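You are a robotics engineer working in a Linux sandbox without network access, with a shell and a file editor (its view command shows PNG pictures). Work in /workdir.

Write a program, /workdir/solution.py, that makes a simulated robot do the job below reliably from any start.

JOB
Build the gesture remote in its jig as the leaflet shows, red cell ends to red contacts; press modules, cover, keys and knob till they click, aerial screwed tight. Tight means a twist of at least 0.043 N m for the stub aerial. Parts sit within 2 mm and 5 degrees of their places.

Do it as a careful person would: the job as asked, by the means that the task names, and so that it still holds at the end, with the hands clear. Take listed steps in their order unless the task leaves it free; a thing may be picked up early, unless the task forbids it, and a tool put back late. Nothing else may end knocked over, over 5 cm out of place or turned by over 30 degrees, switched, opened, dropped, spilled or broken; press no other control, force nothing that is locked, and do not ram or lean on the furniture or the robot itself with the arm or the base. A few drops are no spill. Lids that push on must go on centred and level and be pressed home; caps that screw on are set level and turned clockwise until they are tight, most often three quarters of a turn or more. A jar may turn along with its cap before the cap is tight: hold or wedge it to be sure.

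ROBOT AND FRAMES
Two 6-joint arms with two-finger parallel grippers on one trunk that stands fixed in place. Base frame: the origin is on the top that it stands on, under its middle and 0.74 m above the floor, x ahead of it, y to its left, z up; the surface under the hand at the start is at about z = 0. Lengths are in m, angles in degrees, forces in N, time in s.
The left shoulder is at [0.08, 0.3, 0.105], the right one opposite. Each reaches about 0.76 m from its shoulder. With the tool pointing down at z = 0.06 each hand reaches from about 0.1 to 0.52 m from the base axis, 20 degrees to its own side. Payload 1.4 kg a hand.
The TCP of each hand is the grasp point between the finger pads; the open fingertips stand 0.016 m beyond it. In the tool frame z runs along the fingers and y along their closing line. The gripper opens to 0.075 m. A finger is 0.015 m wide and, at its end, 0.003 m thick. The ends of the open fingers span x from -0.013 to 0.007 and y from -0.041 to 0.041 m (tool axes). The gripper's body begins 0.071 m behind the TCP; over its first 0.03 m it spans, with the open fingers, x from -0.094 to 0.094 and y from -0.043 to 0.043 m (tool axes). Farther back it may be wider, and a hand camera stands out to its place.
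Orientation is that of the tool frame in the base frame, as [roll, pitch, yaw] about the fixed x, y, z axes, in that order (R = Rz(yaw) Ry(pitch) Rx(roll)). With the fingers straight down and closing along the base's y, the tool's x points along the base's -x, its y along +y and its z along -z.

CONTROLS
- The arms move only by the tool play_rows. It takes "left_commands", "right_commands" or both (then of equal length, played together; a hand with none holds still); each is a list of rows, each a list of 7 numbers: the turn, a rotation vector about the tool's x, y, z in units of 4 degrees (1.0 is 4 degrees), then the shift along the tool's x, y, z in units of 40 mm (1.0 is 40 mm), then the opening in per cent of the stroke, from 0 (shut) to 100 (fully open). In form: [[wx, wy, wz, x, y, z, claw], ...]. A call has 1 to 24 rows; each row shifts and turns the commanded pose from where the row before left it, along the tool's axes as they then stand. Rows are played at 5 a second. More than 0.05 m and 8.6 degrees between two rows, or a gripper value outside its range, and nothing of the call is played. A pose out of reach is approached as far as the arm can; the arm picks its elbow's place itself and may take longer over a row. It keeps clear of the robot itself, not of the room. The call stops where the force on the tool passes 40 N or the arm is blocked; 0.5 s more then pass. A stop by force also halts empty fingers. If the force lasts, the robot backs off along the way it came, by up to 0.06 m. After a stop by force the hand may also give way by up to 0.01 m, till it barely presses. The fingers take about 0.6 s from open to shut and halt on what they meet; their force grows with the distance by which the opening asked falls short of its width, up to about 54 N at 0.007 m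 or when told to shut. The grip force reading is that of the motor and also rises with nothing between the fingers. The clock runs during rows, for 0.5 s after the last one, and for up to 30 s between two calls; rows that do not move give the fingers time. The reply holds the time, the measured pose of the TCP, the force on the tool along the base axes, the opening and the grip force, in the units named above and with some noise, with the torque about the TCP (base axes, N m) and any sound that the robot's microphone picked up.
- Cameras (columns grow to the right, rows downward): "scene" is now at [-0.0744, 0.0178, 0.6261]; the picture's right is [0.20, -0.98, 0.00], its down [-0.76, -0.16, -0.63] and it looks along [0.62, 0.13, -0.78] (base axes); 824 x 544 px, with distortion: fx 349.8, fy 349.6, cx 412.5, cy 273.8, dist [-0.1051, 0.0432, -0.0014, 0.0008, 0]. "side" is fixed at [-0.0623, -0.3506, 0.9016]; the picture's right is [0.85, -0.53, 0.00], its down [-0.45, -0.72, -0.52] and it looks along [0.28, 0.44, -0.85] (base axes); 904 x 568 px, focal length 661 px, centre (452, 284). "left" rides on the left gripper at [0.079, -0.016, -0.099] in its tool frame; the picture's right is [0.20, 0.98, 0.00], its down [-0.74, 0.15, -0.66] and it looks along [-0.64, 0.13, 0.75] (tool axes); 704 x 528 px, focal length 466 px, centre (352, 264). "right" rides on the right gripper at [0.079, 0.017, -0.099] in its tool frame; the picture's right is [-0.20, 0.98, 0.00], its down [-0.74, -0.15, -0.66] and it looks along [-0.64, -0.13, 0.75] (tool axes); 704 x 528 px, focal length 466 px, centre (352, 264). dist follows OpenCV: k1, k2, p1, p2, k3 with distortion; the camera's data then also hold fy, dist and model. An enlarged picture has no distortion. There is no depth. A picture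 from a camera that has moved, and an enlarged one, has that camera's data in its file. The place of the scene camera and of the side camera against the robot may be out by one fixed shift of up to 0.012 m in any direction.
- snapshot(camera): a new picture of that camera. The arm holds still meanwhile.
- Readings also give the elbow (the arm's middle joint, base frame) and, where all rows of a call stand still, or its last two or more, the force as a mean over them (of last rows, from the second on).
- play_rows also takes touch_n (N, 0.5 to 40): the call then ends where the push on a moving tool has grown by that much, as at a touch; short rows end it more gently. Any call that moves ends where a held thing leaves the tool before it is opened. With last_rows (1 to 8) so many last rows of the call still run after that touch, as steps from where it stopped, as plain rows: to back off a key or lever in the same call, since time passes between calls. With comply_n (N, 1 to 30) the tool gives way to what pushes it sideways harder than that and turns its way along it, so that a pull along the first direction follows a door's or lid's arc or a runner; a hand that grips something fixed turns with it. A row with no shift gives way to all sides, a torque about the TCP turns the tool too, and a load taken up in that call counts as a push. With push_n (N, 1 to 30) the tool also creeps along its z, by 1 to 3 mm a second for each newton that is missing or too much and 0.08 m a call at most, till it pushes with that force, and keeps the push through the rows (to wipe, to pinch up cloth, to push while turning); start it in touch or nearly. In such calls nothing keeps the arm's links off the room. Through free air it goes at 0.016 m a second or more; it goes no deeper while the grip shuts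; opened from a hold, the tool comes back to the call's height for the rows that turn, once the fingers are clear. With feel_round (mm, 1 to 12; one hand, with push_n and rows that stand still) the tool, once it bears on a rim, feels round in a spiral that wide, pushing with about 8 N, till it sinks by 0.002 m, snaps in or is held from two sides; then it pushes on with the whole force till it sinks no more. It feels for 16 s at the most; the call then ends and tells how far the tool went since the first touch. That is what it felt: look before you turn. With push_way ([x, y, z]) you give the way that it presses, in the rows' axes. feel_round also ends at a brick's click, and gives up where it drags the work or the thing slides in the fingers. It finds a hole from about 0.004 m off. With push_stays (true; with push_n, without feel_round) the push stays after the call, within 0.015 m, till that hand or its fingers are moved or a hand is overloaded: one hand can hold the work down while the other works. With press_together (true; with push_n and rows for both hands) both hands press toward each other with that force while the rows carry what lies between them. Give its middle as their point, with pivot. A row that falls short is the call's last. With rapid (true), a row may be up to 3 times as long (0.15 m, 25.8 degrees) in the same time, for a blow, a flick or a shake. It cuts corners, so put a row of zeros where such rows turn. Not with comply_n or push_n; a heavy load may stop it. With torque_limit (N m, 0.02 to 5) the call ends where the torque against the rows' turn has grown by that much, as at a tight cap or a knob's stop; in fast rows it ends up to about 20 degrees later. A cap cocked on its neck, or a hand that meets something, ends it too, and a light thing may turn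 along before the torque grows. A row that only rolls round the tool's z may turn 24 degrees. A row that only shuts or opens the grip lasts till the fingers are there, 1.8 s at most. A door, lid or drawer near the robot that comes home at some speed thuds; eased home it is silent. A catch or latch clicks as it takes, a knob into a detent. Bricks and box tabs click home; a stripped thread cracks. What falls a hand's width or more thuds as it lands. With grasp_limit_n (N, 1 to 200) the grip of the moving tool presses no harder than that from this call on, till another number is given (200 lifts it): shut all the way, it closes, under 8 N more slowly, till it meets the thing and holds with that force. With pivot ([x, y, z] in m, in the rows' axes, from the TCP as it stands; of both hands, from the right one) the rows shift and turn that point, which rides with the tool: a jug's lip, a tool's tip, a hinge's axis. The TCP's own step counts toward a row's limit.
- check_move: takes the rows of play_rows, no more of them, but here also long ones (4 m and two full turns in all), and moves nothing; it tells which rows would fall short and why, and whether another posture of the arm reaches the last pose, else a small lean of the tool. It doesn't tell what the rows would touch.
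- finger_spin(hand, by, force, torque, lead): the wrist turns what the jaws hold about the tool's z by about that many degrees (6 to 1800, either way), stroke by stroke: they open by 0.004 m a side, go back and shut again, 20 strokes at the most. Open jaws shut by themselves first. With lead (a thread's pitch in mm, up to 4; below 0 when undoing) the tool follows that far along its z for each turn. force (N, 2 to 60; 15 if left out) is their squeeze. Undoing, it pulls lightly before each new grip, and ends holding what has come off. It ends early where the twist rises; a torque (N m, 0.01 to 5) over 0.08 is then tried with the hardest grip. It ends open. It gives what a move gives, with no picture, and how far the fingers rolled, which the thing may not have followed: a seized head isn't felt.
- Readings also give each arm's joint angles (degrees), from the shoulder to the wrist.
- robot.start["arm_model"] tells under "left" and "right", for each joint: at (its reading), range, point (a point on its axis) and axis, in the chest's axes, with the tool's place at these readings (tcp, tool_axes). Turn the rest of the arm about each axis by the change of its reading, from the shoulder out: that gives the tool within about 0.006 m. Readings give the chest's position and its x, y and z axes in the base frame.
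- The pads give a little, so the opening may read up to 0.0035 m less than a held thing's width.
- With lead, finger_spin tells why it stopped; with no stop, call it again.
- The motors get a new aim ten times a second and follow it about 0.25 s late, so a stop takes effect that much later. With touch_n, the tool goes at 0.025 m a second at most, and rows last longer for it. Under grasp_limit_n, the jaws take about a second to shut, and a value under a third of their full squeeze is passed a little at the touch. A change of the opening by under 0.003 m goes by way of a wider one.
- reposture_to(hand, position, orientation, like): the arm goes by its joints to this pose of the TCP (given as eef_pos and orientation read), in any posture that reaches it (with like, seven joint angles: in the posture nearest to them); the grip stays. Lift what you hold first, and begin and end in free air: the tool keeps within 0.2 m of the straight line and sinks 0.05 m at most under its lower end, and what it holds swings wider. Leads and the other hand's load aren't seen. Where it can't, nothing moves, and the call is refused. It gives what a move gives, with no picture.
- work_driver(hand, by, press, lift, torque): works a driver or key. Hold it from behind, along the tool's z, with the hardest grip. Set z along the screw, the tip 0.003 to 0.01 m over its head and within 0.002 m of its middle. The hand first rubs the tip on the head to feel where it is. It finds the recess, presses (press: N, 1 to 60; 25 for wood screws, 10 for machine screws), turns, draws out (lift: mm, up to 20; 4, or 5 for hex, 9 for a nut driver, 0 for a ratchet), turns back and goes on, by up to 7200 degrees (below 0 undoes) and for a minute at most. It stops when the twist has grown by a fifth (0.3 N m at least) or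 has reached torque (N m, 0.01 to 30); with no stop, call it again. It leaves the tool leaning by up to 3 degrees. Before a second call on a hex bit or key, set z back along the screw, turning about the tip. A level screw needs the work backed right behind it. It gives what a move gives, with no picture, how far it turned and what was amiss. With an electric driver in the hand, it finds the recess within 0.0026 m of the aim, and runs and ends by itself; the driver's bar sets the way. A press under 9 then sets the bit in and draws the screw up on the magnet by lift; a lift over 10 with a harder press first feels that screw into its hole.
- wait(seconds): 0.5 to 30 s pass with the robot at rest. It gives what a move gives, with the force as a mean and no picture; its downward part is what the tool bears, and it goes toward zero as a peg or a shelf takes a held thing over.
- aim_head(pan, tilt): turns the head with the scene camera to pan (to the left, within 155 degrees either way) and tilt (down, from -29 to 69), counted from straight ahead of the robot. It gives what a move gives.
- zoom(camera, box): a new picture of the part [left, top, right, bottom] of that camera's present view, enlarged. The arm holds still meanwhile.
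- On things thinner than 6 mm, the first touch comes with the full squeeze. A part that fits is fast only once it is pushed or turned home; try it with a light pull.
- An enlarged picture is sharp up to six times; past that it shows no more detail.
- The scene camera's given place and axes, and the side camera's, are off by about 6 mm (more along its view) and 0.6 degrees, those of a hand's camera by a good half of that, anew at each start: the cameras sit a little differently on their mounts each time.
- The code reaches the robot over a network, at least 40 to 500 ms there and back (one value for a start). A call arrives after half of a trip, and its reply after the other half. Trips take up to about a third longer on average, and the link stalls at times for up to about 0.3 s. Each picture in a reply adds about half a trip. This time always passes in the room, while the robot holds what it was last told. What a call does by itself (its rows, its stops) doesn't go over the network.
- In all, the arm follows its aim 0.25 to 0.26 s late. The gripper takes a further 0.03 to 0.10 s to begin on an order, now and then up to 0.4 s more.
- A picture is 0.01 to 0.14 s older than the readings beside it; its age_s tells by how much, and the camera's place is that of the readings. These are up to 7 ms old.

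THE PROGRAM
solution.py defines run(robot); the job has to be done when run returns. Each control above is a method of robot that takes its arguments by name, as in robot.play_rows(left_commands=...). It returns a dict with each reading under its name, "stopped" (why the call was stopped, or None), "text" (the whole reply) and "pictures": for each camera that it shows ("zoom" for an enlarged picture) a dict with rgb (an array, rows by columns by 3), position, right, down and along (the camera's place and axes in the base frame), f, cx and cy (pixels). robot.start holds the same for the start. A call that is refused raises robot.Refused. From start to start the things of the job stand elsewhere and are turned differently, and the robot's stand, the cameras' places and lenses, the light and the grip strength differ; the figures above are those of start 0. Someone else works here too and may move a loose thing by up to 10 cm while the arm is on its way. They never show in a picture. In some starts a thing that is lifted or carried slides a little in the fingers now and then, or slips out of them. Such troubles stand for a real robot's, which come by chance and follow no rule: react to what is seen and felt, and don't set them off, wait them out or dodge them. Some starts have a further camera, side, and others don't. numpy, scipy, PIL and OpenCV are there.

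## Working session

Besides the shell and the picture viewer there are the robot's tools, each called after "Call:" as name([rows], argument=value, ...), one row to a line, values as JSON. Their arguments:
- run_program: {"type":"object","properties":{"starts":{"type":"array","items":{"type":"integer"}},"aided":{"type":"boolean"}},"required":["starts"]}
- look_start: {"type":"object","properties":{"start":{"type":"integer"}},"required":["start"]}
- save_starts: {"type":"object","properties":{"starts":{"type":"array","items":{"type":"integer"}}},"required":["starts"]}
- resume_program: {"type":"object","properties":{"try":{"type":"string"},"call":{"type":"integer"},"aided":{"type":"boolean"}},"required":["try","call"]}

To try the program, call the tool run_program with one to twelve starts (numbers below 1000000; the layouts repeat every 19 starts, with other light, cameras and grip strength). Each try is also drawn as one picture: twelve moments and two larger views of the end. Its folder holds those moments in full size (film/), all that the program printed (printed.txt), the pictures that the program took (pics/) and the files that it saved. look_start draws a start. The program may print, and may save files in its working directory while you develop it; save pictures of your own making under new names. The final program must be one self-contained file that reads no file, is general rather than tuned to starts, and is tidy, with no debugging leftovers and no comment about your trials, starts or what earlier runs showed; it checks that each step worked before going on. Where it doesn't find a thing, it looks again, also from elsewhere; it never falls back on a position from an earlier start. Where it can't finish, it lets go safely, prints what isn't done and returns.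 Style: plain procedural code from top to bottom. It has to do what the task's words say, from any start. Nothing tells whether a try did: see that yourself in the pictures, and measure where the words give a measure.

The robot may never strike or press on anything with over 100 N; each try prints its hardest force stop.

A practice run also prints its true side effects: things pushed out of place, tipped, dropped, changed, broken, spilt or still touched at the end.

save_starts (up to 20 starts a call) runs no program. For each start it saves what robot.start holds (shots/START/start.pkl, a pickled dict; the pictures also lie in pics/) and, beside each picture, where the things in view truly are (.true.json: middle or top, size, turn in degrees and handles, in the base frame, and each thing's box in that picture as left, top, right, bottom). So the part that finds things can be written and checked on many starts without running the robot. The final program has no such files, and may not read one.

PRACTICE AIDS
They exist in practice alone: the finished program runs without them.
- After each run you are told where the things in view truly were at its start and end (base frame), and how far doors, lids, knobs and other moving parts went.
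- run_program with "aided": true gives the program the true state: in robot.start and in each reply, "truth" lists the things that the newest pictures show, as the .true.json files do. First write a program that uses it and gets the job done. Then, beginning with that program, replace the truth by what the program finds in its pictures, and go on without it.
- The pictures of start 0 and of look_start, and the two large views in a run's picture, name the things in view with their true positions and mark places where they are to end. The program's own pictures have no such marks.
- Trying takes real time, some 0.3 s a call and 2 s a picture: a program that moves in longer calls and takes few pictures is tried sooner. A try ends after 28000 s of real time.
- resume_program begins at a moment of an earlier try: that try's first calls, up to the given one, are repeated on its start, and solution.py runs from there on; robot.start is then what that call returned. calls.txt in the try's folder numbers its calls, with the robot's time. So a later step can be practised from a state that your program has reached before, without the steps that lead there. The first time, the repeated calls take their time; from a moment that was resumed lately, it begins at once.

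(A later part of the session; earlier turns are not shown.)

View /tmp/a.png

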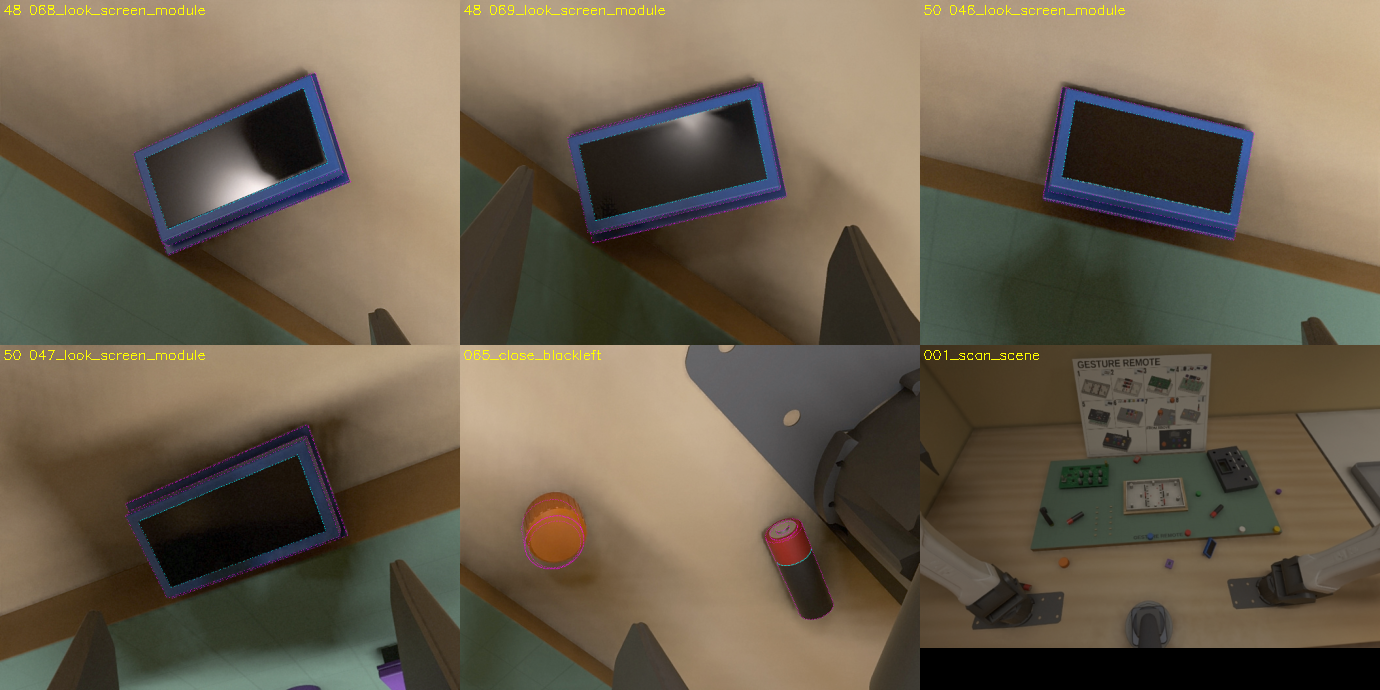

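```bash
cd /workdir && wc -l src/*.py && ls runs | tail -20 && df -h . | tail -1
```

```text
    13 src/00_head.py
   168 src/10_geometry.py
    83 src/15_things.py
    93 src/17_parts.py
   119 src/20_arm.py
    50 src/25_colours.py
   210 src/30_edges.py
   166 src/40_room.py
   191 src/45_motion.py
   207 src/50_views.py
   333 src/55_find.py
   179 src/60_plan.py
   155 src/70_skills.py
   240 src/75_fit.py
    95 src/90_run.py
  2302 total
017_start37
017_start4
018_start4
019_start4
020_start20
020_start21
020_start22
020_start23
020_start26
020_start38
021_start40
021_start41
021_start45
021_start47
021_start48
021_start49
021_start50
021_start51
022_start0
023_start0
/dev/vda        252G  2.8G   79G   4% /
```

```bash
cd /workdir && cat src/00_head.py src/10_geometry.py src/15_things.py src/17_parts.py
```

```text
"""Builds the gesture remote in its jig: cells, board, modules, cover, keys, knob and aerial.

Things are found by fitting their shapes to the pictures. The arms are calibrated on the tray, and every
grip and every placing is aimed with the hand's own camera and checked afterwards.
"""
import cv2
import numpy as np
from scipy.ndimage import gaussian_filter
from scipy.spatial.transform import Rotation

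cv2.setNumThreads(1)


# ---------------------------------------------------------------- poses, singly or in stacks

MM = 0.001
AHEAD, ASIDE, UP = np.eye(3)


def unit(v):
    return v / (np.linalg.norm(v, axis=-1, keepdims=True) + 1e-12)


def cross_matrix(v):
    return np.cross(np.eye(3), np.asarray(v, float)[..., None, :])


def rotation(vector):
    angle = np.linalg.norm(vector, axis=-1)[..., None, None]
    K = cross_matrix(unit(np.asarray(vector, float)))
    return np.eye(3) + np.sin(angle) * K + (1 - np.cos(angle)) * (K @ K)


def rotation_vector(R):
    return Rotation.from_matrix(R).as_rotvec()


def turn(axis, degrees):
    return rotation(unit(np.asarray(axis, float)) * np.radians(degrees)[..., None])


def angle_between(a, b):
    cosine = np.sum(unit(np.asarray(a, float)) * unit(np.asarray(b, float)), -1)
    return np.degrees(np.arccos(np.clip(cosine, -1, 1)))


def turn_between(a, b):
    """The shortest turn that takes direction a to direction b."""
    axis = np.cross(a, b)
    if np.linalg.norm(axis) < 1e-9:
        axis = np.cross(a, ASIDE if abs(a[1]) < 0.9 else AHEAD)
    return turn(axis, angle_between(a, b))


def heading(direction):
    return np.degrees(np.arctan2(direction[..., 1], direction[..., 0]))


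def pose(position=(0, 0, 0), R=np.eye(3)):
    position = np.asarray(position, float)
    T = np.zeros(np.broadcast_shapes(position.shape[:-1], R.shape[:-2]) + (4, 4))
    T[..., :3, :3], T[..., :3, 3], T[..., 3, 3] = R, position, 1
    return T


def inverse(T):
    R = np.swapaxes(T[..., :3, :3], -1, -2)
    return pose(-(R @ T[..., :3, 3:])[..., 0], R)


def carry(T, points):
    return np.asarray(points) @ np.swapaxes(T[..., :3, :3], -1, -2) + (T[..., None, :3, 3] if T.ndim > 2 else T[:3, 3])


def shifted(T, shift):
    return pose(T[..., :3, 3] + shift, T[..., :3, :3])


def nudged(T, step, about=None):
    """T shifted by step[:3] and turned by step[3:] about a point, both in the outer frame's axes."""
    about = T[:3, 3] if about is None else about
    R = rotation(step[3:])
    return pose(about + R @ (T[:3, 3] - about) + step[:3], R @ T[:3, :3])


def difference(A, B):
    """The step that takes pose B to pose A."""
    return np.concatenate([A[..., :3, 3] - B[..., :3, 3],
                           rotation_vector(A[..., :3, :3] @ np.swapaxes(B[..., :3, :3], -1, -2))], -1)


def apart(A, B):
    """How far two poses lie apart, in mm and in degrees."""
    step = difference(A, B)
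    return np.linalg.norm(step[..., :3], axis=-1) / MM, np.degrees(np.linalg.norm(step[..., 3:], axis=-1))


def spread(shift, angle):
    """The weights of a guess at a pose that may be off by so many mm and degrees, along and about x, y and z."""
    return np.diag(np.r_[np.ones(3) * shift * MM, np.radians(np.ones(3) * angle)] ** -2.0)


def weights_from(weights, offset):
    """Weights that hold at a point, as seen from a pose from which that point lies at the offset."""
    lever = np.eye(6)
    lever[:3, 3:] = -cross_matrix(offset)
    return lever.T @ weights @ lever


def loosened(weights, slack):
    """The weights of a pose that is off by both of two errors."""
    return np.linalg.inv(np.linalg.inv(weights) + np.linalg.inv(slack))


# ---------------------------------------------------------------- shapes, built from convex solids given in mm

def box(colour, x, y, z0, z1, wide, deep):
    ring = np.array([[-1, -1], [1, -1], [1, 1], [-1, 1]]) * [wide / 2, deep / 2] + [x, y]
    return colour, np.c_[ring, [z0] * 4], np.c_[ring, [z1] * 4]


def cone(colour, x, y, z0, z1, across, across_top=None, sides=16):
    a = (np.arange(sides) + 0.5) * 2 * np.pi / sides
    ring = np.c_[np.cos(a), np.sin(a)] / (1 + np.cos(np.pi / sides))
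    return (colour, np.c_[ring * across + [x, y], [z0] * sides],
            np.c_[ring * (across_top or across) + [x, y], [z1] * sides])


def walls(colour, x, y, z0, z1, wide, deep, thick):
    return ([box(colour, x, y + s * (deep - thick) / 2, z0, z1, wide, thick) for s in (-1, 1)]
            + [box(colour, x + s * (wide - thick) / 2, y, z0, z1, thick, deep - 2 * thick) for s in (-1, 1)])


def set_at(T, solids):
    return [(colour, carry(T, low * MM) / MM, carry(T, high * MM) / MM) for colour, low, high in solids]


def make_shape(solids):
    """Corners, face planes and edges of a list of solids."""
    corners, planes, edges, faces, owner, first, rings = [], [], [], [], [], [], []
    for index, (_, low, high) in enumerate(solids):
        n, c0, f0 = len(low), len(corners), len(planes)
        points = np.vstack([low, high]) * MM
        i, j = np.arange(n), (np.arange(n) + 1) % n
        normals = np.vstack([np.cross(points[j] - points[i] + points[n + j] - points[n + i], points[n + i] - points[i]),
                             np.cross(points[1] - points[0], points[2] - points[1]),
                             np.cross(points[n + 1] - points[n], points[n + 2] - points[n + 1])])
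        anchors = np.vstack([points[:n], points[0], points[n]])
        normals = unit(normals * 1e6)
        normals *= np.sign(np.sum(normals * (anchors - points.mean(0)), 1))[:, None]
        corners += list(points)
        planes += list(np.c_[normals, np.sum(normals * anchors, 1)])
        edges += list(c0 + np.r_[np.c_[i, j], np.c_[n + i, n + j], np.c_[j, n + j]])
        faces += list(f0 + np.r_[np.c_[i, [n] * n], np.c_[i, [n + 1] * n], np.c_[i, j]])
        owner += [index] * (n + 2)
        first.append(f0)
        rings.append(slice(c0, c0 + 2 * n))
    corners = np.array(corners)
    return {'corners': corners, 'planes': np.array(planes), 'edges': np.array(edges), 'faces': np.array(faces),
            'owner': np.array(owner), 'first': np.array(first), 'rings': rings, 'colours': [s[0] for s in solids],
            'low': corners.min(0), 'high': corners.max(0), 'middle': (corners.min(0) + corners.max(0)) / 2,
            'radius': np.linalg.norm(corners - (corners.min(0) + corners.max(0)) / 2, axis=1).max()}


def cast_rays(shape, T, origin, directions):
    """Distance at which each ray first meets the shape (inf if never), and the face that it meets."""
    planes, first = shape['planes'].astype(np.float32), shape['first']
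    slope = planes[:, :3] @ (directions @ T[:3, :3]).T.astype(np.float32)
    slope[np.abs(slope) < 1e-9] = 1e-9
    reach = (planes[:, 3] - planes[:, :3] @ carry(inverse(T), origin).astype(np.float32))[:, None] / slope
    entering = np.where(slope < 0, reach, -np.inf)
    leaving = np.where(slope > 0, reach, np.inf)
    distance, face = np.full(len(directions), np.inf), np.zeros(len(directions), int)
    for a, b in zip(first, np.r_[first[1:], len(planes)]):
        near = entering[a:b].max(0)
        hit = (near < leaving[a:b].min(0)) & (near > 0) & (near < distance)
        distance[hit] = near[hit]
        face[hit] = a + entering[a:b, hit].argmax(0)
    return distance, face


# ---------------------------------------------------------------- the things of the job
# The remote's own frame has x to the right and y away, as in the leaflet, and begins under the tray's middle.

COLOURS = {
    'mat': (92, 121, 105), 'wood': (168, 141, 108), 'rim': (135, 100, 62), 'jig': (174, 149, 110),
    'tray': (190, 188, 185), 'board': (26, 88, 44), 'cover': (52, 53, 58), 'black': (27, 26, 27),
    'finger': (50, 49, 46), 'grey': (115, 122, 122), 'brass': (110, 100, 25), 'white': (232, 230, 228),
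    'red': (160, 32, 26), 'orange': (200, 92, 16), 'yellow': (212, 170, 14), 'green': (46, 128, 60),
    'blue': (38, 76, 158), 'purple': (98, 55, 149), 'any': (np.nan,) * 3,
}
MATT = ('mat', 'wood', 'rim', 'jig')
MAT_TOP = 18 * MM
TABLE_ENDS = (-680, 612)
CELL_ROWS = {28: 1, 0: -1, -28: 1}
PINS = [(-68, 36), (68, -20)]
KEYS = {'blue': (-8, -4), 'purple': (22, -4), 'yellow': (52, -4), 'green': (-8, -33), 'red': (22, -33), 'white': (52, -33)}
KNOB, STUD, BUZZER = (-60, -20), (69, 34), (-33, -20)
TRAY_FLOOR, TRAY_RIM, BOARD_SEAT, COVER_SEAT, COVER_HEIGHT = 3.4, 17.5, 18.9, 13.6, 26

TABLE = [box('wood', 0, 0, -60, -18, 2400, 2400)]
MAT = [box('mat', 0, 15, -0.05, 0, 680, 320), box('rim', 0, 15, -18, -0.05, 680, 320)]
PEGS = [box('jig', x, y + dy, 0, 4.5, 5.5, 3.5) for x in (-170, -130) for y in (-38, -74, -110) for dy in (-8.5, 8.5)]
RAILS = [box('jig', x, 90, 0, 10, 8, 70) for x in (-255, -175)]
LEAFLET = [box('any', 0, 288 + rise / 3, -18, rise + 20, 2400, 200) for rise in range(-18, 260, 20)]
WALL = [box('any', TABLE_ENDS[0] - 200, 0, -18, 1000, 400, 2400)]
JIG = walls('jig', 0, 0, 0, 8.8, 184.7, 120.8, 7.2)
TRAY = [box('tray', 0, 0, 0, TRAY_FLOOR, 160.8, 96.8)] + walls('tray', 0, 0, 0, TRAY_RIM, 168, 104, 3.6)
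TRAY_INSIDE = (
    [cone('tray', x, y, TRAY_FLOOR, BOARD_SEAT, 7, sides=12)
     for x, y in [(68, 36), (-68, -36), (40, 0), (-40, 0), (0, 42), (0, -42)]]
    + [cone('tray', x, y, z0, z1, across, sides=12)
       for x, y in PINS for z0, z1, across in [(TRAY_FLOOR, BOARD_SEAT, 10), (BOARD_SEAT, 25, 4.2)]]
    + [box('red' if end == red else 'black', 27 * end, y, TRAY_FLOOR, 14.7, 2.9, 16)
       for y, red in CELL_ROWS.items() for end in (-1, 1)]
    + [box('tray', x, y + dy, TRAY_FLOOR, 10.5, 6, 3.3) for y in CELL_ROWS for x in (-20, 20) for dy in (-8.85, 8.85)]
    + [box('red', 11 * red, y, TRAY_FLOOR, TRAY_FLOOR + 0.1, *size)
       for y, red in CELL_ROWS.items() for size in [(6.4, 1.2), (1.2, 6.4)]])
STEMS = ([cone('grey', x, y, 21, 27, 4.4, sides=12) for x, y in KEYS.values()]
         + [cone('any', *KNOB, 21, 29, 5.8, sides=12), cone('brass', *STUD, 21, 29, 4.8, sides=12)])
BOARD = ([box('board', 0, 0, 0, 1.6, 152, 88)] + [cone('any', x, y, 1.6, 1.65, 5.1, sides=12) for x, y in PINS]
         + [solid for x, y in KEYS.values()
            for solid in (box('black', x, y, 1.6, 11, 12, 12), cone('grey', x, y, 11, 21, 8, sides=12))]
         + [box('any', *KNOB, 1.6, 9.6, 14, 14), cone('any', *KNOB, 9.6, 21, 8.2, sides=12),
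            cone('any', *STUD, 1.6, 21, 8, sides=12), box('black', *BUZZER, 1.6, 7.4, 6, 6)]
         + [box('black', x, y, 1.6, 7.4, wide, 3.6) for x, y, wide in [(-45, 30, 12), (0, 28, 30), (43, 30, 16)]]
         + [box('black', -48, 4, 1.6, 3, 14, 9), box('black', -28, 6, 1.6, 3, 7, 5)] + STEMS)
COVER = ([box('cover', 0, 0, 0, COVER_HEIGHT, 168, 104)] + walls('cover', 0, 28, COVER_HEIGHT, 36, 60, 36, 3)
         + [cone('any', x, y, COVER_HEIGHT, COVER_HEIGHT + 0.05, 10) for x, y in list(KEYS.values()) + [KNOB, STUD]]
         + [box('any', 0, 28, COVER_HEIGHT, COVER_HEIGHT + 0.05, 46, 22)])
CELL = set_at(pose(R=turn(ASIDE, 90)), [cone(colour, 0, 0, *sizes, sides=24) for colour, *sizes in [
    ('any', -24.9, -24.8, 10.6), ('black', -24.8, 9.7, 13.95), ('red', 9.7, 23, 13.95), ('any', 23, 23.1, 10.6), ('any', 23.1, 25.1, 5)]])
AERIAL = [cone('brass', 0, 0, 0, 9, 12.8, sides=24), cone('black', 0, 0, 9, 32, 13, sides=24),
          cone('black', 0, 0, 32, 78, 13, 9.1, sides=24), cone('black', 0, 0, 78, 81, 9.1, 6.3, sides=24)]
BUZZER_BODY = (walls('black', 0, 0, 0, 7, 12.7, 12.7, 2)
               + [cone('black', 0, 0, 7, 14.4, 16, sides=24), cone('grey', 0, 0, 14.4, 14.45, 3)])


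def module_body(colour, plate, socket, body, top, chip_colour, chip):
    return (walls('black', 0, 0, 0, 7.2, *socket, 2) + [box(colour, 0, 0, 7.2, 8.4, *plate), box(colour, 0, 0, 8.4, top, *body),
                                                        box(chip_colour, 0, 0, top, top + chip[2], *chip[:2])])


def cap_body(colour, across, shoulder, top, across_top):
    return [cone('any', 0, 0, -0.05, 0, 7), cone(colour, 0, 0, 0, shoulder, across, sides=32),
            cone(colour, 0, 0, shoulder, top, across, across_top, sides=32)]


def finger_solids(opening):
    """Both fingers in the tool frame, from rings of z, least x, most x, inner y and outer y."""
    rings = [(15.5, -4, 7, 0, 2), (6, -12.8, 6.9, -0.1, 4.2), (-10, -27, 7.1, 0.5, 6.4), (-35, -48.8, 7.6, 2, 16),
             (-57.5, -74, 8, 3, 25.3)]
    solids = []
    for side in (-1, 1):
        outlines = [np.array([[x, side * (opening / MM / 2 + y), z] for x, y in [(x1, y0), (x0, y0), (x0, y1), (x1, y1)]])
                    for z, x0, x1, y0, y1 in rings]
        solids += [('finger', upper, lower) for lower, upper in zip(outlines, outlines[1:])]
    return solids


PALM = [box('finger', -38, 0, -85, -57, 94, 130)]
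FINGERTIP = 15.5 * MM


CLICKING = ('module', 'cover', 'key', 'knob')


def grips_across(centre, closing, width, depths, slides=((0, 0, 0),), pitches=range(-180, 180, 10), cost=0.0, fitting=True):
    """Ways to grip a part, in its frame and in mm: the fingertips reach past the centre by one of the depths."""
    closing = unit(np.array(closing, float))
    down = -UP if abs(closing[2]) < 0.5 else AHEAD
    grips = []
    for y in (closing, -closing):
        for pitch in pitches:
            z = turn(y, pitch) @ down
            R = np.c_[np.cross(y, z), y, z]
            for depth in depths:
                for slide in slides:
                    grips.append((pose((np.add(centre, slide) + depth * z) * MM - FINGERTIP * z, R), width * MM,
                                  cost + 0.15 * (max(depths) - depth) + 0.04 * np.linalg.norm(slide), fitting))
    return grips


def turns_about(axis, count):
    return pose(R=turn(axis, np.arange(count) * 360 / count))


def tipped(about, degrees):
    """Which way is up, in a part's frame, when it lies tipped about that axis of its own."""
    return [turn(about, d) @ UP for d in degrees]


def make_part(name, kind, solids, place, turns, grips, rests, entry, colour, leans=()):
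    """A part: its place in the remote, the turns that leave it the same, its ways to lie, and its depth of entry in mm."""
    frames, widths, costs, fitting = [np.array(column) for column in zip(*grips)]
    return {'name': name, 'kind': kind, 'solids': solids, 'shape': make_shape(solids), 'place': place, 'turns': turns,
            'grips': frames, 'widths': widths, 'costs': costs, 'fitting': fitting, 'rests': np.array(rests),
            'lies': list(rests) + list(leans), 'entry': entry * MM, 'colour': colour, 'T': None, 'fast': False, 'done': False,
            'tries': 0, 'shunned': []}


def place_at(x, y, z, facing=0):
    return pose(np.array([x, y, z]) * MM, turn(UP, facing))


def make_cap(name, kind, colour, spot, across, shoulder, top, across_top, seat):
    grips = (grips_across((0, 0, top / 2), ASIDE, across, (2, 3.5, 5), [(0, 0, 0), (0, 0, 2)])
             + grips_across((0, 0, top / 2), UP, top, (2, 5), pitches=[0], cost=1, fitting=False))
    return make_part(name, kind, cap_body(colour, across, shoulder, top, across_top), place_at(*spot, seat),
                     turns_about(UP, 24), grips, tipped(ASIDE, (0, 90, 180)), 8, colour)


def make_module(name, colour, spot, plate, leans, *body):
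    grips = (grips_across((0, 0, 8), ASIDE, plate[1], (2.5, 4, 5.5), [(0, 0, 0), (-4, 0, 0), (4, 0, 0)])
             + grips_across((0, 0, 8), AHEAD, plate[0], (2.5, 4, 5.5), [(0, 0, 0), (0, -3, 0), (0, 3, 0)], cost=0.3)
             + grips_across((0, 0, 8), ASIDE, plate[1], (1.5, 4), np.outer([-1, 1], AHEAD) * plate[0] / 3, cost=1, fitting=False)
             + grips_across((0, 0, 8), AHEAD, plate[0], (1.5, 4), np.outer([-1, 1], ASIDE) * plate[1] / 3, cost=1, fitting=False)
             + grips_across((0, 0, 6.5), UP, 13, (2, 5), pitches=range(0, 360, 90), cost=2, fitting=False))
    rests = tipped(AHEAD, (0, 180) + leans[0]) + tipped(ASIDE, leans[1])
    return make_part(name, 'module', module_body(colour, plate, *body), place_at(*spot, BOARD_SEAT + 1.6),
                     turns_about(UP, 2), grips, rests, 6, colour, tipped(AHEAD, [19]))


def make_parts():
    """The parts in the leaflet's order."""
    some_pitch = range(-30, 31, 10)
    cell_grips = (grips_across((0, 0, 0), ASIDE, 14, (1.5, 3, 4.5), [(x, 0, 0) for x in (0, -5, 5, -10, 10, -14.5, 14.5)],
                               range(-90, 91, 10))
                  + grips_across((0, 0, 0), AHEAD, 50, (2, 4.5), pitches=[0], cost=2, fitting=False))
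    board_grips = (grips_across((-8, -18.5, 7.5), ASIDE, 41, [2.5], [(0, 0, 0), (30, 0, 0)], some_pitch)
                   + grips_across((7, -4, 7.5), AHEAD, 42, [2.5], [(0, 0, 0), (0, -29, 0)], some_pitch))
    cover_grips = (grips_across((0, 28, 31.5), ASIDE, 36, [2.5], [(0, 0, 0), (-18, 0, 0), (18, 0, 0)], some_pitch)
                   + grips_across((0, 22, 31.5), AHEAD, 60, [2.5], pitches=some_pitch, cost=0.3))
    buzzer_grips = ([grip for a in range(0, 90, 15) for grip in
                     grips_across((0, 0, 10), turn(UP, a) @ AHEAD, 16, (2, 3.5, 5), [(0, 0, 0), (0, 0, -1.5)])]
                    + grips_across((0, 0, 7), UP, 14.4, (2, 5), pitches=[0], cost=1, fitting=False))
    aerial_grips = (grips_across((0, 0, 24), ASIDE, 13, [8], pitches=(0, -10, -20))
                    + grips_across((0, 0, 28), ASIDE, 13, (2.5, 4), cost=0.5, fitting=False))
    return ([make_part('cell', 'cell', CELL, place_at(0, y, TRAY_FLOOR + 7, 90 - 90 * red), turns_about(AHEAD, 24), cell_grips,
                       tipped(ASIDE, (0, 90, -90)), 12, 'red', tipped(ASIDE, (-48, -24, 24, 48))) for y, red in CELL_ROWS.items()]
            + [make_part('board', 'board', BOARD, place_at(0, 0, BOARD_SEAT), turns_about(UP, 1), board_grips, [UP], 7, 'board'),
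               make_module('screen module', 'blue', (0, 28), (50, 28), ((39, 110), (46, 100)),
                           (36, 10), (48, 24), 13.6, 'black', (42.8, 19, 0.2)),
               make_module('tilt module', 'purple', (-45, 30), (22, 18), ((64, 90), (73, 90)),
                           (17.6, 11), (22, 18), 11.7, 'black', (7.5, 7, 1.2)),
               make_module('radio module', 'red', (43, 30), (26, 18), ((61, 102), (78, 102)),
                           (23, 10), (24, 16), 13.1, 'any', (15.8, 10.6, 0.4)),
               make_part('buzzer', 'module', BUZZER_BODY, place_at(*BUZZER, BOARD_SEAT + 1.6), turns_about(UP, 4), buzzer_grips,
                         tipped(ASIDE, (0, 80, 180)), 6, 'black'),
               make_part('cover', 'cover', COVER, place_at(0, 0, COVER_SEAT), turns_about(UP, 1), cover_grips, [UP], 4, 'black',
                         tipped(AHEAD, (-13, 13)) + tipped(ASIDE, (-11, 11)))]
            + [make_cap(colour + ' key', 'key', colour, spot, 16, 11, 12.3, 13.7, 40) for colour, spot in KEYS.items()]
            + [make_cap('knob', 'knob', 'orange', KNOB, 24, 14.7, 16.2, 21, 40),
               make_part('aerial', 'aerial', AERIAL, place_at(*STUD, 40), turns_about(UP, 24), aerial_grips,
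                         tipped(ASIDE, (0, 91)), 8, 'black')])
```

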